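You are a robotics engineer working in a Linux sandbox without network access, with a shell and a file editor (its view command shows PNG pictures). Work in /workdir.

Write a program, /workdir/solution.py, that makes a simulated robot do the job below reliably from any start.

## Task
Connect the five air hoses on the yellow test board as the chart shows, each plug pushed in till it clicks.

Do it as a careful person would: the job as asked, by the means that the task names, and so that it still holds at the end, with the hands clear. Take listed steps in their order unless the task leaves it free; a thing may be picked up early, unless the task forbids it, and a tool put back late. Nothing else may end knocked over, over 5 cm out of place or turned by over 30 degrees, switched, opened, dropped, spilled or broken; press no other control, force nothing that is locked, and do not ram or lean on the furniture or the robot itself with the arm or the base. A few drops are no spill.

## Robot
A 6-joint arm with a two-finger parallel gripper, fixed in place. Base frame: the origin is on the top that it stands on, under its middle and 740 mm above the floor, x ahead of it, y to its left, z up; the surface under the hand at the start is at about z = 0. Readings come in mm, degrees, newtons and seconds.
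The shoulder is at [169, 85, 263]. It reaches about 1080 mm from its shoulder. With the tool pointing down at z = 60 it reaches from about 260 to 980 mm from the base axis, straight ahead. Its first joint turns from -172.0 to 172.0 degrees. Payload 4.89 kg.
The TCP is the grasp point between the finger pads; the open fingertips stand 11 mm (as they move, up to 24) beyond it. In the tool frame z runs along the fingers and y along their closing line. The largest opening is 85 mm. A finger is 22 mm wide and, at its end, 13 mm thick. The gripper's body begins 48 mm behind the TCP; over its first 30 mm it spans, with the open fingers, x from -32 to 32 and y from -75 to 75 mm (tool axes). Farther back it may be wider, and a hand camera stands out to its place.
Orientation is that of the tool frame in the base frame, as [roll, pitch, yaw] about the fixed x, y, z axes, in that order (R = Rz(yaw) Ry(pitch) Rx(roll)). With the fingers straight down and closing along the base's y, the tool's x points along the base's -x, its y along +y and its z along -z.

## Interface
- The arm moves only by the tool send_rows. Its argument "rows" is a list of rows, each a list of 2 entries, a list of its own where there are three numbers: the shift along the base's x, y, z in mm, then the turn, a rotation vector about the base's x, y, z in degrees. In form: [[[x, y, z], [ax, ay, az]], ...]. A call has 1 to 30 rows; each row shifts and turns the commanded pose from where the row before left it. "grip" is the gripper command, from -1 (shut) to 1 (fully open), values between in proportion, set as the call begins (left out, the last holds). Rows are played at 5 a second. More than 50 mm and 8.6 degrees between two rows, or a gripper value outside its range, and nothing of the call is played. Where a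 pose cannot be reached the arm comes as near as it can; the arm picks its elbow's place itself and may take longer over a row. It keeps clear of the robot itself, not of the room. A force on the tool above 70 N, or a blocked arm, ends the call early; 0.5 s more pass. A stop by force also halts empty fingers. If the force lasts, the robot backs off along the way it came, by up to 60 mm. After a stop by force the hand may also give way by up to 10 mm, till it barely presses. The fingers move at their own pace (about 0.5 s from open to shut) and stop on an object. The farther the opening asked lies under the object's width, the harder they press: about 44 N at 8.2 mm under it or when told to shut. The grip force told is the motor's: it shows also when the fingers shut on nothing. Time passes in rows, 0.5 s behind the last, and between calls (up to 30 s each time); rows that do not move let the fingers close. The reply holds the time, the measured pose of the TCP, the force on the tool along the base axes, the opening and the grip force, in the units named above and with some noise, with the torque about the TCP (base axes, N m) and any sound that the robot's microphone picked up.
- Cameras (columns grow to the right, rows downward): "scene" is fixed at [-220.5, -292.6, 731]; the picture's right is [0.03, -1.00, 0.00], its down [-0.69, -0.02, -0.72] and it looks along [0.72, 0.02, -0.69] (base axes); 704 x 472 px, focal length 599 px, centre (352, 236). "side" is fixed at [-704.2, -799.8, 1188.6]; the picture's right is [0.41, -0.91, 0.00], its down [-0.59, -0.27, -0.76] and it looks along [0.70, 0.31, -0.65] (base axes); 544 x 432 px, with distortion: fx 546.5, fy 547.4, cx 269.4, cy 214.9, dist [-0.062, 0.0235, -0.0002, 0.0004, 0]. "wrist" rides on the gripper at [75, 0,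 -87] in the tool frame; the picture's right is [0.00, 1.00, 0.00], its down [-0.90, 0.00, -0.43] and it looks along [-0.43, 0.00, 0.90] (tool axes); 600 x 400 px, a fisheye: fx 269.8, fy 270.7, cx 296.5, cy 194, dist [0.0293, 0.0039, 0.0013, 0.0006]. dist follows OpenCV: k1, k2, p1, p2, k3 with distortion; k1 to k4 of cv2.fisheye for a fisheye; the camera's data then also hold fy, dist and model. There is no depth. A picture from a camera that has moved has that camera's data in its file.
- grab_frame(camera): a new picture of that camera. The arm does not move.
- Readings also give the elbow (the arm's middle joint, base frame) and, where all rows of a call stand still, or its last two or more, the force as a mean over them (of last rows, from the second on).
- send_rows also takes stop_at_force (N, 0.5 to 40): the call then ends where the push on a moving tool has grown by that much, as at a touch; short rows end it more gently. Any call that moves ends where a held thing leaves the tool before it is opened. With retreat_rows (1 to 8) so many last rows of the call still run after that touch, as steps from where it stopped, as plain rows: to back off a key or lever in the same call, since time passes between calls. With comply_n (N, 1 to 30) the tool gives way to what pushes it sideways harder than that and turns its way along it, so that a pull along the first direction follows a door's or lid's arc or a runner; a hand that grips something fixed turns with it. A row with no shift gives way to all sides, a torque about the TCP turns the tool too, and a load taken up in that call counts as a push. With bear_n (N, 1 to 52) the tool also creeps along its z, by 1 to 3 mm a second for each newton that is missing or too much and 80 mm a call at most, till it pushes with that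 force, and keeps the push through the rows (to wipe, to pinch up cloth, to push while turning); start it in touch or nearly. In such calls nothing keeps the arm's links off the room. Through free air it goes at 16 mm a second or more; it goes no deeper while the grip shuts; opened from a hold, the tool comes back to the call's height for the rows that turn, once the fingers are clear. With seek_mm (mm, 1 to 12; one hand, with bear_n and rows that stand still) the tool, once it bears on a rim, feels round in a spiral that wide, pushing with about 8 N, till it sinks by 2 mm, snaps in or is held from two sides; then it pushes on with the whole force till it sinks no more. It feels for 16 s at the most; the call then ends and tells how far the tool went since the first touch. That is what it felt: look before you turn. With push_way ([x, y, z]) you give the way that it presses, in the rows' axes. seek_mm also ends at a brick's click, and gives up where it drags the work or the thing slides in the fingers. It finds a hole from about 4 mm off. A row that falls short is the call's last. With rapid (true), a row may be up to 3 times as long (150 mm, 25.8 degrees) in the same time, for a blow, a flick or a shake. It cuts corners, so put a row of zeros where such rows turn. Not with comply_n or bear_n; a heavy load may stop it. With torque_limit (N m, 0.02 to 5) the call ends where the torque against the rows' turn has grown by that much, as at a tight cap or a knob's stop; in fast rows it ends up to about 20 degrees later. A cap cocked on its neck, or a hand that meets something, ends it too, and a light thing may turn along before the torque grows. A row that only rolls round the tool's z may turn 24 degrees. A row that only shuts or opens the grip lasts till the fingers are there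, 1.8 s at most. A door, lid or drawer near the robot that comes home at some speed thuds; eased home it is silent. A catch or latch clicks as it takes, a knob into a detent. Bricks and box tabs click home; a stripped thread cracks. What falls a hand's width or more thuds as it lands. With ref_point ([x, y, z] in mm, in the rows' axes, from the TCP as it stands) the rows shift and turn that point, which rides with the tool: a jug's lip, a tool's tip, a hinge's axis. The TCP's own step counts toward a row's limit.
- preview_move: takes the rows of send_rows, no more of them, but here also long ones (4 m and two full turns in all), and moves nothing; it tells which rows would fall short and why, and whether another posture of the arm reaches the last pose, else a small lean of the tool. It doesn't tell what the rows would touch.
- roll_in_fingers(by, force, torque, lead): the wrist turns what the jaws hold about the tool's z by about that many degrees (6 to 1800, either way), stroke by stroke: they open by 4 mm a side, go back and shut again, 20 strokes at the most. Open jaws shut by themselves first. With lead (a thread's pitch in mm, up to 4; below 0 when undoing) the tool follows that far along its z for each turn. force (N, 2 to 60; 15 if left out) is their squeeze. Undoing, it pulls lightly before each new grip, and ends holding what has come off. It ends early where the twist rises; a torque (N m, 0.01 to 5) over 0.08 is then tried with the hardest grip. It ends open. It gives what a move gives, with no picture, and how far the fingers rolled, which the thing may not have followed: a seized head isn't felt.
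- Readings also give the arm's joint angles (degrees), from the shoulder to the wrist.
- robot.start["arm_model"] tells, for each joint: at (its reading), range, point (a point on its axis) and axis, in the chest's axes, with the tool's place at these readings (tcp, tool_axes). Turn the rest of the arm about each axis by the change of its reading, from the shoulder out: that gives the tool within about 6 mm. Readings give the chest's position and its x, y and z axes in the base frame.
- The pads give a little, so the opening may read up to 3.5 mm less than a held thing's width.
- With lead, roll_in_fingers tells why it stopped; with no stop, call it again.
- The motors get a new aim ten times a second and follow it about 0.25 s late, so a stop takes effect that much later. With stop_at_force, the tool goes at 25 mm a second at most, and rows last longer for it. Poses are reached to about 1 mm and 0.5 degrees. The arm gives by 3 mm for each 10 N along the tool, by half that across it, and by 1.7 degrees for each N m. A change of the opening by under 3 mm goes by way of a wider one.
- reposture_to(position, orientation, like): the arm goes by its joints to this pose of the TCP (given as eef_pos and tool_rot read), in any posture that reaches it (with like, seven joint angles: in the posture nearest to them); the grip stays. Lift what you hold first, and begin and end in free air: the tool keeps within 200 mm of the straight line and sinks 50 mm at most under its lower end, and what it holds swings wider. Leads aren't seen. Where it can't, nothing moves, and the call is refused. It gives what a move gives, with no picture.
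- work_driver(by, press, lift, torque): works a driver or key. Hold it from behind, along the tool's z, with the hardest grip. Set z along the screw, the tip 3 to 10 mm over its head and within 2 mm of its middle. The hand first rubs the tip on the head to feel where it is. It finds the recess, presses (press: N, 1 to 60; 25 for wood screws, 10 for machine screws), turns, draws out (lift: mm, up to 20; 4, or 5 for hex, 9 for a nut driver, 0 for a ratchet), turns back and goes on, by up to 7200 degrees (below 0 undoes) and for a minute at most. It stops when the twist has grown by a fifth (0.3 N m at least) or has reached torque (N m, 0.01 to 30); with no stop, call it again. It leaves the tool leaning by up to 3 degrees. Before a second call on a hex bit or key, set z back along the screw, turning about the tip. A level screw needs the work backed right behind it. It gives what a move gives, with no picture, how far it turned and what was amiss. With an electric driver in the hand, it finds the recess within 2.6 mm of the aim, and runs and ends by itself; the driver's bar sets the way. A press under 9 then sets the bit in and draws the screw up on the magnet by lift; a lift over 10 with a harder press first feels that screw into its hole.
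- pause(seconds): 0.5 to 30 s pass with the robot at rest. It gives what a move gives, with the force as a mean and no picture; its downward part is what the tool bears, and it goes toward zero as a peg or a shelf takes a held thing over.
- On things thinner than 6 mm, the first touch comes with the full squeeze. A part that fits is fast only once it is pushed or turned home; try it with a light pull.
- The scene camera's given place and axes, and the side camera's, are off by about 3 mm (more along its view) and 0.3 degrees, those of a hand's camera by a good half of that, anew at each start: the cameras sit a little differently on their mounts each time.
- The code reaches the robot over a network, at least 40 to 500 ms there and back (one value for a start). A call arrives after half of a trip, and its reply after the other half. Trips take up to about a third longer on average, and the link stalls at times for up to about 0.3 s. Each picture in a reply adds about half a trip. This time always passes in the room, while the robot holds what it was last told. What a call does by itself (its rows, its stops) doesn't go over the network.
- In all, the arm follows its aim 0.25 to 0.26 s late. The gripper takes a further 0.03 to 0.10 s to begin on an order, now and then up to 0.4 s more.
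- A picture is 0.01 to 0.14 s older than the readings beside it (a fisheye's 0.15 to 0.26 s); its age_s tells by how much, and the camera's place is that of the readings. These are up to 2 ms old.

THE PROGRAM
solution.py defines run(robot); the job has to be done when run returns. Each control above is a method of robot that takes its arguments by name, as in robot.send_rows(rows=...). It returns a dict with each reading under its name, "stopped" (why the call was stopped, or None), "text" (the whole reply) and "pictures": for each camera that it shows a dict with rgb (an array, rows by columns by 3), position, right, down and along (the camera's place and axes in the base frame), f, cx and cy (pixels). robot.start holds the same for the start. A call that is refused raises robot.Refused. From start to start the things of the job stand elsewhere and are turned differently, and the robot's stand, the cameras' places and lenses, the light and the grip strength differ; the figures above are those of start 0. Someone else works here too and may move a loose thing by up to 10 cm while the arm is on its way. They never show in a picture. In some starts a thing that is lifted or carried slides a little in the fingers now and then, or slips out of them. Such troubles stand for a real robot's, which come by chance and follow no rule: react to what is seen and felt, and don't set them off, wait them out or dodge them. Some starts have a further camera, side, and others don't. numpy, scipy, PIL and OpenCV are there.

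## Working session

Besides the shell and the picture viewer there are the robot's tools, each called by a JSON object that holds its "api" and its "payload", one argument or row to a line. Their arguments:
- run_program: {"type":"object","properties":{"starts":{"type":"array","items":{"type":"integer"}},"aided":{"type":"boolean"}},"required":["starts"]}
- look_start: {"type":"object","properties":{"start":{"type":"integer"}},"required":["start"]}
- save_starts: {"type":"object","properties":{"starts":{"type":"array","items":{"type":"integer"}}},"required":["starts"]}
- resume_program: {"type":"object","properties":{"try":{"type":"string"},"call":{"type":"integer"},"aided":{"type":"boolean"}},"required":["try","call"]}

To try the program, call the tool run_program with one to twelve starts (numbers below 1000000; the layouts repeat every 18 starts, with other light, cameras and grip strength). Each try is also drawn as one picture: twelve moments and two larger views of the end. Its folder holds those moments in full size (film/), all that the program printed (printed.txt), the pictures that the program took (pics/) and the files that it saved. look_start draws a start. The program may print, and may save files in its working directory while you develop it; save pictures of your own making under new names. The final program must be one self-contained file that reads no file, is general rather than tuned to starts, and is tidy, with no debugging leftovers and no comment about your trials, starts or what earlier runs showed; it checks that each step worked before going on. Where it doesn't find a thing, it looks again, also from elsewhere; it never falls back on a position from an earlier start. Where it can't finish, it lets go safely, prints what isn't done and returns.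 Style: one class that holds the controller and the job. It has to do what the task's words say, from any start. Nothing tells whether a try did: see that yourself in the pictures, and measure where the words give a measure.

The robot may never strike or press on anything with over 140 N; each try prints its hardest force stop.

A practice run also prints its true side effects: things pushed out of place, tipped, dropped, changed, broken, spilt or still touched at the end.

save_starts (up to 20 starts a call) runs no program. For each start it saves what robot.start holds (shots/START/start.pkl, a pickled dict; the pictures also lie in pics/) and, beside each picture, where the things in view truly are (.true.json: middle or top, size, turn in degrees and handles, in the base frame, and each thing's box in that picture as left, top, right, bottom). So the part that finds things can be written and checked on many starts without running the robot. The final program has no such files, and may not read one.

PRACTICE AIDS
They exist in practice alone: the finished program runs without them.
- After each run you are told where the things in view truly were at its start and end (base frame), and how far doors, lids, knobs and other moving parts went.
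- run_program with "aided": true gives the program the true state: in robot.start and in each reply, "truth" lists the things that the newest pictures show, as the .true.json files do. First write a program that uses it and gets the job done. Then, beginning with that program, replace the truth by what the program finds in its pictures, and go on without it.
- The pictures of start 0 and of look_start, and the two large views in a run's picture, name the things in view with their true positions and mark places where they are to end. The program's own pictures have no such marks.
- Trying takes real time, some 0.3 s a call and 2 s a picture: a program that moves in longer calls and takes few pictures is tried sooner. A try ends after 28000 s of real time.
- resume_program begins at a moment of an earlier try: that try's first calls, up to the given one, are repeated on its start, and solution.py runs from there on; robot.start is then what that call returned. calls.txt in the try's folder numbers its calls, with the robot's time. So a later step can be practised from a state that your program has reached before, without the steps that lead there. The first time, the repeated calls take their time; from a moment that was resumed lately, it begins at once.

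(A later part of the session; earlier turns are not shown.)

```bash
cd /workdir/dev; cat p2_vision.py
```

```text
def pixel_rays(view, pixels):
    """Unit sight lines through pixels of the fisheye."""
    xy = (np.asarray(pixels, float) - view.centre) / view.focal
    radius = np.maximum(np.linalg.norm(xy, axis=-1, keepdims=True), 1e-9)
    angle, k = radius, view.dist
    for _ in range(4):
        s = angle * angle
        angle = radius / (1 + s * (k[0] + s * (k[1] + s * (k[2] + s * k[3]))))
    return np.concatenate([xy / radius * np.sin(angle), np.cos(angle)], -1) @ view.axes


def board_pixels(view):
    """1 where the view shows the board, whose yellow is that of the yellow hose."""
    if "board" not in view.colours:
        rays = pixel_rays(view, np.indices(view.free.shape)[::-1].transpose(1, 2, 0))
        places = view.position + rays * ((view.position[2] - 5) / np.maximum(-rays[..., 2:], 1e-3))
        view.colours["board"] = (box_distance(places, BOARD_PARTS[0]) < 3).astype(np.float32)
    return view.colours["board"]


def colour_map(view, colour):
    """For each pixel, from 0 to 1, how clearly it has a hose's colour; the board's shadows are nearly orange."""
    if colour not in view.colours:
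        view.colours[colour] = hue_map(view, HUES[colour], 0.17, 0.35)
        if colour == "orange":
            view.colours[colour] *= 1 - board_pixels(view) * hue_map(view, (27, 60), 0.1, 0.2)
    return view.colours[colour]


def telling_pixels(view, colour):
    """1 where a hose of this colour would stand out if it were there."""
    return view.free * (1 - board_pixels(view)) if colour == "yellow" else view.free


def presence(views, colour, points):
    """For each point, from 0 to 1, how surely a hose of this colour is there: all views must agree."""
    least, seen = np.ones(points.shape[:-1]), np.zeros(points.shape[:-1], bool)
    for view in views:
        telling = sample(view, telling_pixels(view, colour), points) > 0.9
        least = np.where(telling, np.minimum(least, sample(view, colour_map(view, colour), points)), least)
        seen |= telling
    return least * seen


def touched_volume(views, colour, centre, points):
    """For each set of points near a place: how many lie in, or just over, a hose of this colour."""
    step, low = 2.0, np.r_[centre[:2] - 44, max(centre[2] - 20, 3)]
    shape = np.array([45, 45, 20])
    taken = presence(views, colour, low + step * np.indices(shape).transpose(1, 2, 3, 0)) > 0.5
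    cells = np.clip(np.round((points - 2 * UP - low) / step).astype(int), 0, shape - 1)
    return taken[cells[..., 0], cells[..., 1], cells[..., 2]].sum(-1)


def find_table_edge(views):
    """The y at which the table's colour ends in front of the board."""
    grid = level_grid((-200, 200), (-400, -60), 0, 4)
    rows = np.median([np.median(sample(view, view.rgb, grid), 1) for view in views], 0)
    tints = rows / (rows.mean(1, keepdims=True) + 1e-3)
    jumps = np.linalg.norm(tints[2:] - tints[:-2], axis=1) + np.linalg.norm(rows[2:] - rows[:-2], axis=1)
    return float(grid[1 + jumps.argmax(), 0, 1])


def body_rays(view, colour):
    """Sight lines to the patches of a colour that are as thick and as short as a plug's body."""
    mask = (colour_map(view, colour) * telling_pixels(view, colour) > 0.5).astype(np.uint8)
    rays = []
    for outline in cv2.findContours(mask, cv2.RETR_CCOMP, cv2.CHAIN_APPROX_NONE)[0]:
        left, top, width, height = cv2.boundingRect(outline)
        if min(width, height) < 4:
            continue
        patch = cv2.drawContours(np.zeros((height + 2, width + 2), np.uint8), [outline], -1, 1, -1,
                                 offset=(1 - left, 1 - top))
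        depth = cv2.distanceTransform(patch, cv2.DIST_L2, cv2.DIST_MASK_PRECISE)
        core = np.argwhere(depth > 0.75 * depth.max())[:, ::-1] + (left - 1, top - 1)
        ray = pixel_rays(view, core.mean(0))
        scale = (view.position[2] - 15) / max(-ray[2], 0.05) / view.focal[0]
        if 5.0 < depth.max() * scale < 13 and np.ptp(core, axis=0).max() * scale < 22:
            rays.append(ray)
    return rays


def body_shift(view, colour, centre, axis):
    """How far a plug lies along its axis from where it is thought to be, and how well it shows (up to 1)."""
    step = 0.25
    sight = sight_line(view, centre)
    across = unit(np.cross(sight, axis))
    face = centre + BODY_HALF[1] * np.cross(across, axis)
    points = face + np.arange(-29, 29.1, step)[:, None, None] * axis + np.array([-1.5, 0, 1.5])[:, None] * across
    profile = 2 * sample(view, colour_map(view, colour), points).mean(1) - 1
    pattern = np.where(np.abs(np.arange(-16, 16.1, step)) < BODY_HALF[0] + 0.4, 1.0, -1.0)
    scores = np.correlate(profile, pattern) / len(pattern)
    shifts = np.arange(-13, 13.1, step)
    return shifts[scores > scores.max() - 0.02].mean() + 1.5 * np.tan(np.arcsin(sight @ axis)), scores.max()


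def length_on_board(views, colour):
    """How long a stretch of a hose lies on the board and its parts."""
    step = 2.0
    grid = level_grid((-320, 320), (-25, 100), 0, step)
    for low, high in BOARD_PARTS:
        grid[((grid >= low) & (grid <= high))[..., :2].all(-1), 2] = high[2]
    found = np.max([presence(views, colour, grid + rise * UP) for rise in (3, 10, 17, 24, 31)], 0) > 0.6
    for mouth in SOCKETS.values():
        found &= np.linalg.norm((grid - mouth)[..., :2], axis=-1) > 14
    patches = cv2.connectedComponentsWithStats(found.astype(np.uint8))[2][1:]
    return step * np.hypot(patches[:, 2], patches[:, 3]).max(initial=0)


def plug_axes(azimuth, dip, roll):
    """A plug's axes as columns: toward its tip, then across its flats."""
    return Rotation.from_euler("ZYX", [azimuth, dip, roll], degrees=True).as_matrix()


def ray_gap(rays, offset, axes, half):
    """How far sight lines pass outside a box whose middle lies at this offset from the eye."""
    normals = unit(np.cross((rays @ axes)[:, None], np.eye(3)))
    return (np.abs(normals @ (offset @ axes)) - np.abs(normals) @ half).max(1)


def plug_gaps(view, rays, v):
    """For a plug's middle and angles: how far sight lines pass its body, its stub of hose and its metal parts."""
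    axes = plug_axes(*v[3:6])

    def rod(start, end, radius):
        offset = v[:3] + axes[:, 0] * (start + end) / 2 - view.position
        return ray_gap(rays, offset, axes, np.array([(end - start) / 2 - radius, 0, 0])) - radius

    return (ray_gap(rays, v[:3] - view.position, axes, BODY_HALF - 2) - 2, rod(TAIL - 22, TAIL, HOSE_RADIUS),
            rod(TAIL, TIP, 4.0))


def plug_pixels(view, colour, v):
    """The pixels round a plug that tell of its outline: their sight lines, their colour and their size."""
    scale = np.linalg.norm(v[:3] - view.position) / view.focal[0]
    reach = np.arange(-int(36 / scale), int(36 / scale) + 1, max(1, int(0.7 / scale)))
    pixels = np.round(project(view, v[:3])).astype(int) + np.stack(np.meshgrid(reach, reach), -1).reshape(-1, 2)
    pixels = pixels[((pixels >= 0) & (pixels < view.free.shape[::-1])).all(1)]
    at = (pixels[:, 1], pixels[:, 0])
    rays = pixel_rays(view, pixels)
    body, stub, metal = plug_gaps(view, rays, v)
    hidden = sum(colour_map(view, other)[at] for other in HUES if other not in (colour, "yellow")) > 0.3
    from_middle = np.linalg.norm(np.cross(rays, v[:3] - view.position), axis=1)
    stub_end = np.linalg.norm(np.cross(sight_line(view, v[:3]), plug_axes(*v[3:6])[:, 0])) * (12 - TAIL)
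    useful = (body < 5) | ((np.minimum(stub, metal) < 4) & (from_middle < stub_end))
    useful &= (telling_pixels(view, colour)[at] > 0.5) & ~hidden & ~((metal < 0.5) & (body < 1))
    return rays[useful], colour_map(view, colour)[at][useful], scale


def aim_plug(views, colour, centre):
    """The azimuth and dip in which a plug points, from where its hose shows."""
    angles = np.array(list(product(range(0, 360, 5), range(-24, 85, 6))), float)
    points = centre + heading(*angles.T)[:, None] * np.array([-23, -27, -31, -35, -15, 17])[:, None]
    weights = np.array([1, 1, 1, 0.5, -0.7, -0.7])
    score = sum(sample(view, cv2.blur(colour_map(view, colour), (3, 3)), points) @ weights for view in views)
    return angles[score.argmax()]


def fit_plug(views, colour, centre, angles=None):
    """Lay a plug's outline over its colour in several views."""
    views = [view for view in views if sample(view, view.free, centre) > 0.5]
    if len(views) < 2:
        return None
    v = np.r_[centre, np.r_[aim_plug(views, colour, centre), 0] if angles is None else angles, 0]
    for _ in range(3):
        patches = [plug_pixels(view, colour, v) for view in views]

        def misfits(change):
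            w = v + change
            gaps = [np.minimum(*plug_gaps(view, rays, w)[:2]) - w[6] for view, (rays, _, _) in zip(views, patches)]
            return [(1 - np.tanh(gap / (0.3 + 0.6 * scale))) / 2 - seen
                    for gap, (_, seen, scale) in zip(gaps, patches)]

        def residuals(change):
            return np.concatenate(misfits(change) + [(v + change)[5:] / (25, 0.5), change[:5] / 30])

        change = least_squares(residuals, np.zeros(7), x_scale=[1, 1, 1, 5, 5, 10, 0.5], max_nfev=8, ftol=1e-3).x
        errors = [np.sqrt(np.mean(error ** 2)) if len(error) > 20 else 1.0 for error in misfits(change)]
        v = v + change
    axis = heading(*v[3:5])
    behind = v[:3] + axis * np.arange(TAIL - 16, TAIL - 3, 2.0)[:, None]
    stub = np.mean([sample(view, colour_map(view, colour), behind) for view in views])
    sound = max(errors) < 0.3 and abs(v[6]) < 2 and stub > 0.4
    return SimpleNamespace(colour=colour, centre=v[:3], angles=v[3:6], axis=axis, sound=sound, errors=errors, grow=v[6], stub=stub)


def find_plugs(views, colour):
    """The loose plugs of a colour that show in at least two views."""
    sightings = [(view, ray) for view in views for ray in body_rays(view, colour)]
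    places = []
    for (first, a), (second, b) in combinations(sightings, 2):
        if first is second or a @ b > 0.99:
            continue
        s, t = np.linalg.lstsq(np.stack([a, -b], 1), second.position - first.position, rcond=None)[0]
        near, far = first.position + s * a, second.position + t * b
        place = (near + far) / 2
        fixed = (any(np.hypot(*(place - mouth)[:2]) < 10 for mouth in SOCKETS.values())
                 or box_distance(place, BOARD_PARTS.transpose(1, 0, 2)).min() < 2)
        if np.linalg.norm(near - far) < 4 and 1 < place[2] < 75 and place[1] < 105 and not fixed:
            places.append((a @ b, place))
    plugs, tried = [], []
    for _, place in sorted(places, key=lambda entry: entry[0]):
        if all(np.linalg.norm(place - other) > 10 for other in tried):
            tried.append(place)
            plugs.append(fit_plug(views, colour, place))
    return [plug for plug in plugs if plug and plug.sound]
```

```bash
cd /workdir/dev; cat p3_ctrl.py
```

```text
class HoseJob:
    """Drives the arm and does the job."""

    def __init__(self, robot):
        self.robot = robot
        self.reading = robot.start
        self.origin, self.axes = np.zeros(3), np.eye(3)
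        self.mount = np.zeros(6)
        self.balance = 1.0
        self.board_found = False
        self.table_edge = None
        self.opening = float(robot.start["opening"])
        self.heard = ""
        self.hold = None
        self.seated = {}
        self.bows = {}
        self.landings = {}
        self.refused = []
        self.shifted = []
        self.tries = dict.fromkeys(PLAN, 0)
        self.doubt = False
        self.read_arm(robot.start)

    # The arm's geometry

    def read_arm(self, start):
        model = start["arm_model"]
        point, axis = np.array(model["point"], float), np.array(model["axis"], float)
        point += start["chest position"]
        tcp = np.array(model["tcp"], float) + start["chest position"]

        def flat_length(v):
            return np.linalg.norm(v - (v @ axis[1]) * axis[1])

        self.arm = SimpleNamespace(
            pivot=point[0], side=(point[5] - point[0]) @ axis[1], upper=flat_length(point[3] - point[1]),
            fore=flat_length(point[4] - point[3]), wrist=abs((tcp - point[5]) @ axis[5]),
            tool=abs((tcp - point[5]) @ axis[6]), ranges=np.delete(np.array(model["range"], float), 2, 0))

    def wrist_axes(self, positions, fingers):
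        """For TCP places and finger directions in the base frame: the wrist's place and the arm's axes there."""
        wrist = positions - self.arm.tool * fingers
        out = wrist - self.arm.pivot
        radius = np.maximum(np.hypot(out[:, 0], out[:, 1]), self.arm.side + 1)
        swing = azimuth_of(out) - np.degrees(np.arcsin(self.arm.side / radius))
        left = heading(swing + 90)
        return wrist, swing, left, unit(np.cross(left, fingers))

    def posture(self, positions, rotations):
        """Joint angles (elbow up), how many degrees the nearest is from its end, and balls round the arm."""
        arm = self.arm
        positions, rotations = positions @ self.axes.T + self.origin, self.axes @ rotations
        x, z = rotations[:, :, 0], rotations[:, :, 2]
        wrist, swing, left, back = self.wrist_axes(positions, z)
        ahead = heading(swing)
        knuckle = wrist + arm.wrist * back
        out, high = ((knuckle - arm.pivot) * ahead).sum(1), knuckle[:, 2] - arm.pivot[2]
        bend = np.arccos(np.clip((out ** 2 + high ** 2 - arm.upper ** 2 - arm.fore ** 2)
                                 / (2 * arm.upper * arm.fore), -1, 1))
        lean = np.arctan2(out, high) - np.arctan2(arm.fore * np.sin(bend), arm.upper + arm.fore * np.cos(bend))
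        pitch = np.arctan2(back[:, 2], -(back * ahead).sum(1))
        joints = np.degrees(np.stack([
            np.radians(wrap(swing)), lean, bend, lean + bend - pitch, np.arccos(np.clip((z * left).sum(1), -1, 1)),
            np.arctan2((x * np.cross(z, back)).sum(1), (x * back).sum(1))], 1))
        spare = np.minimum(joints - arm.ranges[:, 0], arm.ranges[:, 1] - joints)
        spare[:, 2] = np.minimum(spare[:, 2], joints[:, 2] - 14)
        spare[:, 4] = np.minimum(spare[:, 4], np.minimum(joints[:, 4], 180 - joints[:, 4]) - 18)
        elbow = arm.pivot + arm.upper * (np.sin(lean)[:, None] * ahead + np.cos(lean)[:, None] * UP)
        inner = knuckle - (arm.side - 7) * left
        balls = [knuckle + 40 * back, knuckle, (knuckle + wrist) / 2, (knuckle + inner) / 2, inner,
                 0.8 * inner + 0.2 * elbow, 0.6 * inner + 0.4 * elbow, 0.3 * inner + 0.7 * elbow]
        balls += [elbow + side * left for side in (7, 70, 120, 155)]
        upper = [arm.pivot + 138 * left + part * (elbow - arm.pivot) for part in (0, 0.25, 0.5, 0.75)]
        return (joints, spare.min(1), (np.stack(balls, 1) - self.origin) @ self.axes,
                (np.stack(upper, 1) - self.origin) @ self.axes)

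    # Clearance

    def room_distance(self, points):
        """Distance of points from all that is fixed: table, board, seated plugs, chart, walls, the robot's foot."""
        base = points @ self.axes.T + self.origin
        column = np.hypot(base[..., 0] - self.arm.pivot[0], base[..., 1] - self.arm.pivot[1]) - 72
        distance = np.minimum(box_distance(base, ROBOT_PLATE), np.maximum(column, base[..., 2] - 340))
        mast = np.linalg.norm(base[..., :2] - ROBOT_MAST, axis=-1) - MAST_RADIUS
        distance = np.minimum(distance, np.minimum(mast, points[..., 2]))
        if not self.board_found:
            return distance
        x, y, z = points[..., 0], points[..., 1], points[..., 2]
        chart = np.maximum((108 + 0.3 * z - y) * 0.95, z - 270)
        distance = np.minimum(distance, np.minimum(chart, np.minimum(390 - y, 590 - x)))
        low = z < 170
        near, nearest = points[low], distance[low]
        for part in BOARD_PARTS:
            nearest = np.minimum(nearest, box_distance(near, part))
        for name, mouth in SOCKETS.items():
            top = mouth[2] + (SEATED - TAIL if name in self.seated else 0)
            off = np.hypot(near[:, 0] - mouth[0], near[:, 1] - mouth[1]) - 8.5
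            nearest = np.minimum(nearest, np.maximum(off, near[:, 2] - top))
        distance[low] = nearest
        return distance

    def clearances(self, positions, rotations, opening=PICK_OPENING):
        """For many poses: joints, spare joint travel, room at the fingertips and the rest, depth into hose bows."""
        joints, spare, arm_balls, upper_arm = self.posture(positions, rotations)
        fingers = positions[:, None] + finger_points(opening) @ rotations.transpose(0, 2, 1)
        hand = positions[:, None] + HAND_BALLS[:, :3] @ rotations.transpose(0, 2, 1)
        balls = np.concatenate([hand, arm_balls], 1)
        radii = np.concatenate([HAND_BALLS[:, 3], [48.0] * 8, [62.0] * 4])
        body = (self.room_distance(balls) - radii).min(1)
        own = np.linalg.norm(hand[:, :, None] - upper_arm[:, None], axis=-1) - HAND_BALLS[:, 3, None] - 66
        brush = np.zeros(len(positions))
        for colour, bow in self.bows.items():
            margin = 14 if len(self.seated_ends(colour)) == 2 else 24
            gap = cdist(balls.reshape(-1, 3), bow).reshape(len(balls), -1, len(bow)) - radii[:, None]
            tips = cdist(fingers[:, ::7].reshape(-1, 3), bow).reshape(len(balls), -1, len(bow))
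            brush += (np.clip(margin - np.minimum(gap.min(1), tips.min(1)), 0, 40) ** 2).sum(1) / 150
        return SimpleNamespace(joints=joints, spare=spare, tips=self.room_distance(fingers).min(1),
                               body=np.minimum(body, own.min((1, 2))), brush=brush)

    def pose_costs(self, positions, rotations, tips=15.0, body=12.0, opening=PICK_OPENING):
        """A cost for each pose, infinite where the arm can't or mustn't go, and the joint angles."""
        room = self.clearances(np.asarray(positions), np.asarray(rotations), opening)
        cost = room.brush + 0.5 * np.maximum(12 - room.spare, 0) + 0.3 * np.maximum(25 - room.body, 0)
        return np.where((room.spare > 3) & (room.tips >= tips) & (room.body >= body), cost, np.inf), room.joints

    # Moving

    @property
    def pose(self):
        rotation = Rotation.from_euler("xyz", self.reading["tool_rot"], degrees=True).as_matrix()
        return (np.array(self.reading["eef_pos"], float) - self.origin) @ self.axes, self.axes.T @ rotation

    def send(self, rows, **options):
        self.reading = self.robot.send_rows(rows=rows, **options)
        self.heard += " " + str(self.reading.get("heard") or "")
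        return self.reading["stopped"]

    def rest(self, rows=1, **options):
        return self.send([[[0, 0, 0], [0, 0, 0]]] * rows, **options)

    def set_opening(self, opening):
        self.opening = opening
        self.rest(3, grip=opening / 42.5 - 1)

    def trace(self, poses, shift=30.0, swing=7.5):
        """Closely spaced poses along straight legs, rolling the wrist the way round that its range allows."""
        positions, rotations = [poses[0][0][None]], [poses[0][1][None]]
        rolls = self.posture(np.array([p for p, _ in poses]), np.array([r for _, r in poses]))[0][:, 5]
        for (p0, r0), (p1, r1), roll0, roll1 in zip(poses, poses[1:], rolls, rolls[1:]):
            t = np.linspace(0, 1, 61)[:, None]
            places, z = p0 + t * (p1 - p0), unit(r0[:, 2] + t * (r1[:, 2] - r0[:, 2]))
            back = self.wrist_axes(places @ self.axes.T + self.origin, z @ self.axes.T)[3] @ self.axes
            roll = np.radians(roll0 + t * (roll1 - roll0))
            x = np.cos(roll) * back + np.sin(roll) * np.cross(z, back)
            frames = np.stack([x, np.cross(z, x), z], -1)
            turns = np.degrees(np.arccos(np.clip(((frames[1:] * frames[:-1]).sum((1, 2)) - 1) / 2, -1, 1)))
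            effort = np.r_[0, np.cumsum(np.maximum(turns / swing, np.linalg.norm(p1 - p0) / 60 / shift) + 1e-9)]
            marks = np.interp(np.linspace(0, effort[-1], int(effort[-1]) + 2)[1:], effort, np.arange(61))
            low = np.minimum(marks.astype(int), 59)
            u, _, v = np.linalg.svd(frames[low] + (marks - low)[:, None, None] * (frames[low + 1] - frames[low]))
            positions.append(p0 + marks[:, None] / 60 * (p1 - p0))
            rotations.append(u @ v)
        return np.concatenate(positions), np.concatenate(rotations)

    def path_cost(self, poses, margin=15.0):
        """Length plus brushing of a path; infinite if it comes closer to things than its own ends do."""
        positions, rotations = self.trace(poses, 20.0, 10.0)
        room = self.clearances(positions, rotations, self.opening)
        for values, wanted in ((room.spare, 2.0), (room.tips, margin), (room.body, margin)):
            if values.min() < min(wanted, values[0], values[-1]) - 1:
                return np.inf
        return 0.3 * len(positions) + 0.3 * room.brush.sum()

    def follow(self, poses, shift=30.0, swing=7.5, settle=1, **options):
        """Go through these poses; gives the reason if the move was stopped."""
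        positions, rotations = self.trace([self.pose] + list(poses), shift, swing)
        shifts = np.diff(positions, axis=0) @ self.axes.T
        turns = Rotation.from_matrix(rotations[1:] @ rotations[:-1].transpose(0, 2, 1)).as_rotvec(degrees=True)
        rows = [[s.tolist(), t.tolist()] for s, t in zip(shifts, turns @ self.axes.T)]
        rows += [[[0, 0, 0], [0, 0, 0]]] * settle
        for first in range(0, len(rows), 30):
            stopped = self.send(rows[first:first + 30], **options)
            if stopped:
                return stopped
            if np.linalg.norm(self.pose[0] - positions[min(first + 30, len(shifts))]) > 12:
                return "the arm fell short"
        return None

    def move(self, poses, shift=30.0, swing=7.5, **options):
        stopped = self.follow(poses, shift, swing, **options)
        if stopped:
            raise RuntimeError(f"a move ended early ({stopped})")

    def route(self, start, goal):
        """The cheapest of a few ways between two poses: its cost and its poses."""
        ways = [[goal]]
        for height, forward in product((150, 240, 310), (0, 120)):
            over = [(np.array([p[0], min(p[1], -forward) if forward else p[1], max(p[2], height)]), r)
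                    for p, r in (start, goal)]
            ways += [[over[0], over[1], goal], [over[0], goal], [over[1], goal]]
        costs = [self.path_cost([start] + way) for way in ways]
        if min(costs) == np.inf:
            for x, height, azimuth in product((-60, 120), (220, 300), (110, 180, 250)):
                ways.append([(np.array([x, -150.0, height]), tool_axes(azimuth, 0)), goal])
                costs.append(self.path_cost([start] + ways[-1]))
        return min(costs), ways[int(np.argmin(costs))]

    def travel(self, poses, costs=0.0):
        """Take the empty hand to the handiest of these poses; gives its index."""
        if not len(poses):
            raise RuntimeError("no pose to go to")
        positions, rotations = np.array([p for p, _ in poses]), np.array([r for _, r in poses])
        total, joints = self.pose_costs(positions, rotations)
        total = total + costs + np.abs(joints[:, 5] - self.reading["joint angles"][-1]) / 40
        for index in np.argsort(total)[:6]:
            if total[index] < np.inf:
                cost, way = self.route(self.pose, poses[index])
                if cost < np.inf:
                    self.move(way, 35.0, 8.0, settle=2)
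                    return index
        raise RuntimeError("no clear way for the arm")

    # Looking

    def placed(self, view):
        return placed_view(view, self.origin, self.axes, self.mount)

    def raw_look(self):
        reply = self.robot.grab_frame(camera="wrist")
        self.truth = reply.get("truth")
        self.heard += " " + str(reply.get("heard") or "")
        view = make_view(reply["pictures"]["wrist"], self.balance)
        view.free = free_pixels(view, self.reading["opening"])
        return view

    def look(self):
        return self.placed(self.raw_look())

    @staticmethod
    def viewpoint(eye, target, azimuth):
        """The pose that puts the hand camera at the eye, with the target a little above the picture's middle."""
        sight = unit(np.asarray(target, float) - eye)
        y = unit(np.cross(sight, heading(azimuth)))
        z = turn(y, 14.0) @ sight
        rotation = np.stack([np.cross(y, z), y, z], -1)
        return eye - rotation @ (75.0, 0.0, -87.0), rotation

    def look_at(self, target, offsets, azimuths, costs=None):
        """Move the hand camera to one of these offsets from the target; earlier entries are preferred."""
        costs = 4.0 * np.arange(len(offsets)) if costs is None else costs
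        choices = list(product(enumerate(offsets), enumerate(azimuths)))
        target = np.asarray(target, float)
        self.travel([self.viewpoint(target + offset, target, azimuth) for (_, offset), (_, azimuth) in choices],
                    np.array([costs[i] + 2.0 * j for (i, _), (j, _) in choices]))

    def locate_board(self):
        """Find the board by its colour, then fix it, and the hand camera's mounting, by the sockets."""
        views = [make_view(picture) for name, picture in self.robot.start["pictures"].items() if name != "wrist"]
        position, rotation = self.pose
        self.opening = PICK_OPENING
        self.move([(np.r_[position[:2], max(position[2], 340.0)], rotation)], 25.0, grip=PICK_OPENING / 42.5 - 1)
        ruled_out = []
        for swing in (None, 0, 90, -90):
            if swing is not None:
                self.travel([(np.r_[position[:2], 400.0], tool_axes(azimuth_of(-position) + swing, 0))])
                views += [self.raw_look(), make_view(self.robot.grab_frame(camera="scene")["pictures"]["scene"])]
            score, middle, yaw = find_yellow_board(views, ruled_out)
            if score < 0.15:
                continue
            inward = unit((self.arm.pivot - middle) * (1, 1, 0))
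            self.look_at(middle + 50 * UP, [390 * UP + back * inward for back in (0, 70, 140, 220)],
                         (yaw - 90, yaw + 90))
            views.append(self.raw_look())
            score, origin, yaw = match_sockets(views[-1], middle, yaw)
            if score > 1.5:
                self.origin, self.axes, self.board_found = origin, turn(UP, yaw), True
                table = sample(self.placed(views[-1]), views[-1].rgb, level_grid((-300, 300), (-200, -60), 0, 5))
                self.balance = 1 / np.median(table / (table.mean(-1, keepdims=True) + 1e-3), (0, 1))
                return self.calibrate()
            ruled_out.append(middle)
        raise RuntimeError("the yellow board was not found")

    def calibrate(self):
        views = []
        for target, offset, azimuths in (
                ((-190, 40, 52), (30, -40, 200), (270, 290, 250)), ((-10, 0, 52), (0, -120, 130), (270, 250, 290)),
                ((170, 40, 52), (-50, -40, 200), (250, 230, 210)), ((30, 0, 52), (-80, -20, 170), (180, 200, 160)),
                ((-40, 0, 52), (0, -20, 200), (90, 110, 130))):
            try:
                self.look_at(target, [np.add(offset, (back, -20 * up, 40 * up))
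                                      for up in (0, 1, 2) for back in (0, -60, 60)], azimuths)
                views.append(self.raw_look())
            except RuntimeError:
                continue
        for _ in range(2):
            marks = [(view, mouth, find_bore(self.placed(view), mouth)) for view in views for mouth in SOCKETS.values()
                     if np.linalg.norm(self.placed(view).position - mouth) < 300]
            marks = [mark for mark in marks if mark[2] is not None]
            if len(marks) < 10:
                raise RuntimeError("too few of the board's sockets could be seen")

            def misfit(v):
                origin, axes = self.origin + v[:3], turn(UP, v[3]) @ self.axes
                errors = [project(placed_view(view, origin, axes, v[4:]), mouth) - pixel for view, mouth, pixel in marks]
                return np.r_[np.ravel(errors) / 0.3, (self.origin[2] + v[2]) / 0.5, v[4:7] / 2.0, v[7:] / 0.2]

            fit = least_squares(misfit, np.r_[np.zeros(4), self.mount], loss="cauchy", f_scale=2.0, diff_step=None).x
            self.origin, self.axes, self.mount = self.origin + fit[:3], turn(UP, fit[3]) @ self.axes, fit[4:]
        self.note("calibration", len(marks), np.median(np.abs(misfit(np.r_[np.zeros(4), self.mount]))) * 0.3, self.origin, azimuth_of(self.axes[:, 0]), self.mount)
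```

```bash
cd /workdir/dev; sed -n 1,330p p4_job.py
```

```text
    def survey(self):
        """Three views of the table in front of the board, and one of the board."""
        stations = [((-140, -110, 0), -70), ((10, -110, 0), 30), ((0, 10, 30), -70), ((150, -110, 0), -70)]
        views = []
        for target, back in stations[::1 if self.pose[0][0] < 0 else -1]:
            self.look_at(target, [(side, back, height) for height in (340, 385) for side in (0, -60, 60)],
                         (270, 250, 290))
            views.append(self.look())
        if self.table_edge is None:
            self.table_edge = find_table_edge(views)
        self.keep("survey", views=views)
        return views

    def close_views(self, place, azimuth):
        """Two views of a plug from close by, if possible from either side of the azimuth in which it points."""
        heights, alongs, sides = spread((175, 230, 290), (50, 0, -60, 110), (90, -90, 45, -45, 0, 150, -150))
        offsets = np.outer(sides, heading(azimuth + 90)) + np.outer(alongs, heading(azimuth)) + np.outer(heights, UP)
        costs = (heights - 175) / 8 + np.abs(alongs - 40) / 25 + np.abs(np.abs(sides) - 90) / 30
        views = []
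        for _ in range(2):
            self.look_at(place, offsets, azimuth + np.array([0, 20, -20, 45, -45, 90, -90]), costs)
            views.append(self.look())
            apart = np.degrees(np.arccos(np.clip(-unit(offsets) @ sight_line(views[0], place), -1, 1)))
            costs = costs + np.maximum(50 - apart, 0) ** 2 / 40
        return views

    # Taking a plug

    def grasp_choices(self, centre, azimuth, dip, sequel):
        """Ways to take a plug by its body, the fingers slanting along it from behind, and what they cost.

        The sequel gives, for each slant, the stances from which the plug could then be pushed in.
        """
        slants, lifts, skews = spread(SLANTS, (-2, 0, 1, 1.5, 2, 3, 4.5, 6), (0, 8, -8, 16, -16, 24, -24))
        axes = heading(azimuth + skews, dip)
        rotations = tool_axes(azimuth + skews, 90 - slants - dip)
        ends = centre + 5 * axes + lifts[:, None] * heading(azimuth + skews, dip - 90)
        positions = ends - FINGER_REACH * rotations[:, :, 2]
        costs, joints = self.pose_costs(positions, rotations, tips=0.2, body=6.0)
        costs += self.pose_costs(positions - BACK_OFF * rotations[:, :, 2], rotations)[0] / 2
        costs += ((slants - SLANTS[0]) / 6) ** 2 + (lifts + 2) ** 2 / 6 + (skews / 6) ** 2
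        for slant, stances in sequel.items():
            winding = np.maximum(np.abs(stances.rolls - joints[slants == slant, 5:]) - stances.free_roll, 0)
            costs[slants == slant] += (stances.costs + winding).min(1)
        return costs, positions, rotations, axes

    def plan_grasp(self, plug, views, sequel, like=False):
        """The best way to take a plug that keeps the fingers off the other hoses."""
        azimuth, dip = plug.angles[:2]
        centre = plug.centre
        if centre[2] < 11.5 and abs(dip) < 9:
            centre, dip = np.r_[centre[:2], BODY_HALF[2]], 0.0
        costs, positions, rotations, axes = self.grasp_choices(centre, azimuth, dip, sequel)
        costs += 25 * sum(np.linalg.norm(centre - place) < 12 for place in self.refused)
        if like:
            costs[np.abs(self.posture(positions, rotations)[0][:, 5] - self.reading["joint angles"][-1]) > 40] = np.inf
        fingers = positions[:, None] + finger_points(PICK_OPENING, 3.0) @ rotations.transpose(0, 2, 1)
        touches = {other: touched_volume(views, other, centre, fingers) for other in PLAN if other != plug.colour}
        total = costs + 3 * np.sqrt(sum(touches.values()))
        without = {other: (costs + 3 * np.sqrt(sum(touches.values()) - count)).min() for other, count in touches.items()}
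        best = int(np.argmin(total))
        return SimpleNamespace(plug=plug, centre=centre, axis=axes[best], pose=(positions[best], rotations[best]),
                               cost=total[best], without=without, touches={other: int(n[best]) for other, n in touches.items() if n[best]})

    def take(self, colour, place, azimuth, sequel):
        """Look at the plug near this place from close by, once more on the way in, and grasp it."""
        for _ in range(3):
            views = self.close_views(place, azimuth)
            plugs = [plug for plug in find_plugs(views, colour) if np.linalg.norm(plug.centre - place) < 110]
            if not plugs:
                self.keep("lost", views=views, colour=colour, place=place)
                break
            plug = min(plugs, key=lambda plug: np.linalg.norm(plug.centre - place))
            place, azimuth = plug.centre, plug.angles[0]
            bow = self.bows.pop(colour, None)
            grasp = self.plan_grasp(plug, views, sequel)
            if bow is not None:
                self.bows[colour] = bow
            if grasp.cost == np.inf:
                self.keep("lost", views=views, colour=colour, place=place)
                break
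            position, rotation = grasp.pose
            self.travel([(position - BACK_OFF * rotation[:, 2], rotation)])
            views.append(self.look())
            plug = fit_plug(views, colour, plug.centre, plug.angles)
            self.tell(plug)
            self.keep("take", plug=plug, views=views)
            if plug and plug.sound and np.linalg.norm(plug.centre - place) < 4:
                self.bows.pop(colour, None)
                grasp = self.plan_grasp(plug, views, sequel, like=True)
                self.note("grasp", grasp.cost, grasp.touches)
                if grasp.cost == np.inf:
                    break
                return self.close_on(colour, grasp.centre, grasp.axis, grasp.pose)
        self.refused.append(place)
        raise RuntimeError(f"the {colour} plug could not be made out or reached")

    def close_on(self, colour, centre, axis, pose):
        """Slide the open fingers over a plug's body, feeling for things in the way, and shut them."""
        position, rotation = pose
        self.move([(position - 20 * rotation[:, 2], rotation)], 15.0, settle=2)
        if self.follow([pose], 3.0, stop_at_force=5.0):
            self.note("touch", (self.pose[0] - position) @ rotation)
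            self.move([(self.pose[0] - 1.0 * rotation[:, 2], rotation)])
        if (position - self.pose[0]) @ rotation[:, 2] < 5:
            self.rest(4, grip=-1.0)
        if not 11 < self.reading["opening"] < (17 if centre[2] < 9 else 20.5):
            self.note("closed", self.reading["opening"], (self.pose[0] - position) @ rotation)
            self.refused.append(centre)
            raise RuntimeError(f"the fingers did not get the {colour} plug")
        position, rotation = self.pose
        self.opening = self.reading["opening"]
        self.hold = SimpleNamespace(colour=colour, place=(centre - position) @ rotation * (1, 0, 1), far_end=None,
                                    slant=np.degrees(np.arctan2(axis @ rotation[:, 0], axis @ rotation[:, 2])))
        self.note("hold", self.reading["opening"], self.reading["grasp_force"], self.hold.place, self.hold.slant)

    def grip_seated(self, socket):
        """Grasp the plug that stands in a socket."""
        colour = self.seated.pop(socket)
        bow = self.bows.pop(colour)
        hold = usual_hold(SLANTS[0])
        stances = self.stances(hold, socket, azimuth_of(bow[len(bow) // 2] - SOCKETS[socket]))
        position, rotation = socket_pose(hold, socket, stances.azimuths[stances.costs.argmin()], TIP - SEATED - 2)
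        try:
            self.bows[colour] = bow[4:-4]
            self.travel([(position - BACK_OFF * rotation[:, 2], rotation)])
            self.close_on(colour, SOCKETS[socket] + SEATED * UP, -UP, (position, rotation))
        finally:
            self.seated[socket], self.bows[colour] = colour, bow

    def held_plug(self):
        """The middle and the axis of the held plug."""
        position, rotation = self.pose
        slant = np.radians(self.hold.slant)
        return position + rotation @ self.hold.place, rotation @ (np.sin(slant), 0, np.cos(slant))

    def check_hold(self):
        """See whether the plug still sits in the fingers, and how far it has slid."""
        view = self.look()
        centre, axis = self.held_plug()
        shift, score = body_shift(view, self.hold.colour, centre, axis)
        self.keep("hold", views=[view], pose=self.pose, hold=self.hold)
        self.tell(SimpleNamespace(colour=self.hold.colour, centre=centre, axis=axis, angles=np.array([azimuth_of(self.pose[1][:, 0]), 90, 0]), errors=[self.reading["opening"]], grow=shift, stub=score))
        if self.reading["opening"] < 9 or score > 0.45 and abs(shift) > 9:
            raise RuntimeError(f"the {self.hold.colour} plug sits badly in the fingers")
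        if score > 0.45:
            self.hold.place = self.hold.place + (shift + 0.5) * axis @ self.pose[1]

    def release(self):
        """Open the fingers and draw them back."""
        self.hold = None
        self.set_opening(PICK_OPENING)
        position, rotation = self.pose
        self.move([(position - BACK_OFF * rotation[:, 2], rotation)], 12.0)

    # Carrying

    def steer(self, stages):
        """The cheapest smooth way for the held plug through one choice of each stage, or None.

        A stage gives for each choice the plug's middle, the hand's azimuth, the plug's dip and a cost.
        """
        usual_step = np.array([10.0, 10.0, 12.0, 20.0, 20.0, 28.0])
        position, rotation = self.pose
        lifted = (position + 35 * UP, rotation)
        total, before, trail = np.zeros(1), self.posture(lifted[0][None], rotation[None])[0], []
        for centres, azimuths, dips, costs in stages:
            positions, rotations = held_pose(self.hold, centres, azimuths, dips)
            more, joints = self.pose_costs(positions, rotations, tips=2.0, opening=self.opening)
            effort = cdist(joints / usual_step, before / usual_step, "sqeuclidean")
            ways = np.where(effort < 9, total + effort, np.inf)
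            trail.append((positions, rotations, ways.argmin(1)))
            total, before = ways.min(1) + costs + more, joints
            if total.min() == np.inf:
                self.note("steer fails at", len(trail), len(stages))
                return None
        way, choice = [], total.argmin()
        for positions, rotations, earlier in trail[::-1]:
            way.insert(0, (positions[choice], rotations[choice]))
            choice = earlier[choice]
        self.note("steer", total.min(), [round(azimuth_of(r[:, 0]) % 360) for _, r in way], self.path_cost([lifted] + way, 5.0))
        return [lifted] + way if self.path_cost([lifted] + way, 5.0) < np.inf else None

    def carry(self, way):
        self.move(way[:1], 10.0, settle=0)
        self.move(way[1:], 18.0, 6.0, settle=2)

    def edge_risk(self, places):
        return np.maximum(self.table_edge + 100 - places[..., 1], 0) / 20

    def hanging_stages(self, spot, facing, heights_down):
        """Peel the held hose up from over its far end, carry it hanging, and lower that end toward a spot."""
        centre, axis = self.held_plug()
        first_dip = np.degrees(np.arcsin(-axis[2]))
        far_end = np.clip(self.hold.far_end, (-260, self.table_edge + 80, 0), (330, 40, 0))
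        azimuths, heights, nods, dx, dy = spread(range(0, 360, 15), (345, 310), (0, -15, 15), (0, -70, 70), (0, 50, -40))
        strays = (345 - heights) / 35 + np.abs(nods) / 15 + np.hypot(dx, dy) / 50
        stages = []
        for rise, along in zip((0.25, 0.45, 0.65, 0.85) + (1.0,) * 8, (0.0,) * 4 + tuple(np.linspace(0, 1, 8))):
            under = far_end + along * (spot - far_end) + np.stack([dx, dy, 0 * dx], 1)
            centres = centre + rise * (hanging_place(under, azimuths, heights) - centre)
            askew = (1 - rise) * (wrap(azimuths - azimuth_of(centre - far_end)) / 30) ** 2
            stages.append((centres, azimuths, first_dip + rise * (HANG_DIP + nods - first_dip),
                           strays + askew + self.edge_risk(centres) + self.edge_risk(under)))
        swings, nods = spread(range(-30, 31, 15), (0, -15, 15))
        for height in heights_down:
            stages.append((hanging_place(spot, facing + swings, height), facing + swings, HANG_DIP + nods,
                           (swings / 15) ** 2 + np.abs(nods) / 8))
        return stages

    def landing_stages(self, plan):
        """With the free end of the held hose on the table: stand the plug up, turn, and come over a socket."""
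        start = hanging_place(landing_spot(plan.socket, plan.bearing), plan.facing, 245.0)
        goal = SOCKETS[plan.socket] + 70 * UP
        swings, nods, sides, rises = spread(range(-165, 166, 15), (0, -15, -30), (0, 50, -50, 100, -100), (0, -25, 35))
        azimuths = plan.bearing + 180 + swings
        stages = []
        for t in (0.2, 0.4, 0.6, 0.8, 1.0):
            strays = (1 - t) * np.outer(sides, heading(plan.facing + 90)) + np.outer(rises, UP) * (t < 1)
            costs = ((1 - t) * (azimuths - plan.facing) / 25) ** 2 + crowding(azimuths, plan.bearing)
            costs += np.abs(nods) / 15 + np.linalg.norm(strays, axis=1) / 30
            dips = np.interp(t, (0, 0.4), (HANG_DIP, 90)) + nods
            stages.append((start + t * (goal - start) + strays, azimuths, dips, costs))
        stances = self.stances(self.hold, plan.socket, plan.bearing)
        stances.costs += turning_cost(wrap(stances.azimuths - plan.facing))
        return stages + [self.socket_stage(plan.socket, stances)]

    @staticmethod
    def socket_stage(socket, stances):
        return SOCKETS[socket] + (TIP + 18) * UP, stances.azimuths, 90.0, stances.costs

    def round_stages(self, anchor, goal, last_dip):
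        """Swing the held plug round the front of its hose's seated end, to over a place."""
        centre, axis = self.held_plug()
        bearings = [wrap(azimuth_of(place - anchor) + 90) - 90 for place in (centre, goal)]
        radii = [np.linalg.norm((place - anchor)[:2]) for place in (centre, goal)]
        dips = np.degrees(np.arcsin(-axis[2])), last_dip
        swings, nods, bulges, heights = spread(range(-60, 171, 10), (0, -15, -30), (0, -40, 30), (0, 45, -20))
        swings *= np.sign(anchor[0] - max(centre, goal, key=lambda place: place[1])[0]) or 1
        stages = []
        for t in np.linspace(0, 1, 10)[1:-1]:
            bearing = np.interp(t, (0, 1), bearings)
            radius = np.minimum(np.interp(t, (0, 1), radii) + bulges * np.sin(np.pi * t), 265)
            centres = anchor * (1, 1, 0) + np.outer(radius, heading(bearing)) + np.outer(125 + heights, UP)
            costs = (swings / 90) ** 2 + np.abs(nods) / 15 + np.abs(bulges) / 40 + np.abs(heights) / 30
            stages.append((centres, bearing + swings, np.interp(t, (0, 0.8), dips) + nods,
                           costs + crowding(bearing + swings, bearing + 180)))
        return stages

    def hangs_over_edge(self, colour):
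        """Whether the scene camera shows a hose of this colour across the table's front edge."""
        picture = self.robot.grab_frame(camera="scene")["pictures"]["scene"]
        view = placed_view(make_view(picture), self.origin, self.axes, np.zeros(6))
        strip = level_grid((-450, 450), (self.table_edge + 12, self.table_edge + 25), HOSE_RADIUS, 2.0)
        return bool((sample(view, hue_map(view, HUES[colour]), strip).max(1) > 0.6).all())

    def lay_down(self, views, others):
        """Lay the held hose along the board where it is least in the way of the other hoses and their plugs."""
        lanes = []
        for x, y, facing in product(range(-140, 161, 50), np.arange(self.table_edge + 70, -90, 15.0), (180, 168, 192, 20)):
            line = np.array([x, y, 4.0]) + np.linspace(-185, 185, 75)[:, None] * heading(facing)
            spot = line[0] - TRAIL * heading(facing)
            if min(spot[1], line[-1, 1]) < self.table_edge + 55 or max(spot[1], line[-1, 1]) > -80:
                continue
            ends = held_pose(self.hold, np.array([hanging_place(spot, facing, 300.0), line[-1] + 16 * UP]), facing,
                             np.array([HANG_DIP, 0.0]))
            cost = self.pose_costs(*ends, tips=2.0)[0].sum() + 2 * self.edge_risk(line).mean() + self.edge_risk(spot)
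            if cost < np.inf:
                strip = line[:, None] + np.linspace(-24, 24, 13)[:, None] * heading(facing + 90)
                cover = sum(presence(views, other, strip) for other in PLAN if other != self.hold.colour)
                cost += 40 * np.mean(cover) + 30 * np.mean(cover[-8:])
                cost += sum(np.maximum(45 - np.linalg.norm(line - place, axis=1).min(), 0) / 5 for place in others)
                lanes.append((cost, spot, facing))
        laid = 0
        for cost, spot, facing in sorted(lanes, key=lambda lane: lane[0])[:28:4]:
            self.note("lane", cost, spot, facing)
            swings = np.array([0.0, 10, -10, 20, -20])
            way = self.steer(self.hanging_stages(spot, facing, (305.0,)) + [
                (spot + reach * heading(facing) + height * UP, facing + swings, dip, np.abs(swings) / 10)
                for reach, height, dip in TRAILING_PATH])
            if way:
                self.hold.far_end = spot
                self.carry(way)
                laid += 1
                if laid == 3 or not self.hangs_over_edge(self.hold.colour):
                    break
                self.note("MISHAP0", "over the edge")
        if not laid:
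            raise RuntimeError("no room to lay the hose down")
        self.release()

    # Plugging in

    def stances(self, hold, socket, trailing=None):
        """The sides from which the hand may push a plug into a socket, with their costs and wrist rolls."""
        azimuths = np.arange(130.0, 411.0, 5.0)
        positions, rotations = socket_pose(hold, socket, azimuths, TIP - SEATED)
        costs, joints = self.pose_costs(positions, rotations, tips=-5.0, body=4.0, opening=2 * BODY_HALF[1])
        costs += self.pose_costs(positions + 40 * UP, rotations, tips=3.0)[0] / 2
        costs += self.pose_costs(positions - BACK_OFF * rotations[:, :, 2], rotations, tips=3.0)[0] / 2
        costs += np.abs(azimuths - 270) / 40 + (0 if trailing is None else crowding(azimuths, trailing))
        return SimpleNamespace(azimuths=azimuths, costs=costs, rolls=joints[:, 5], free_roll=120.0)

    def first_sequel(self, colour):
        """For each slant, the handiest stance at either socket of a loose hose, which may turn freely on the way."""
        return {slant: SimpleNamespace(rolls=0.0, free_roll=360.0, costs=min(
            self.stances(usual_hold(slant), socket).costs.min() for socket in PLAN[colour])) for slant in SLANTS}

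    def second_sequel(self, first, second):
        trailing = azimuth_of(SOCKETS[first] - SOCKETS[second])
        return {slant: self.stances(usual_hold(slant), second, trailing) for slant in SLANTS}

    def waiting_costs(self, first, second):
        """For bearings round a hose's first socket: the cost of taking its other plug from there to the second."""
        sequel = self.second_sequel(first, second)
        costs = [self.grasp_choices(landing_spot(first, bearing) + 18 * UP, bearing, 42.0, sequel)[0].min()
                 for bearing in BEARINGS]
        return np.convolve(np.minimum(costs, 150), [0.1, 0.25, 0.3, 0.25, 0.1], "same")

    def plan_landings(self, views):
        """Sockets for the held plug, with bearings on which the other plug can await its turn; the best first."""
        colour = self.hold.colour
        plans = []
        for first, second in (PLAN[colour], PLAN[colour][::-1]):
            waiting = self.waiting_costs(first, second)
            for bearing in np.arange(195.0, 346.0, 10.0):
                spot = landing_spot(first, bearing)
                if not self.table_edge + 60 < spot[1] < -95:
                    continue
```

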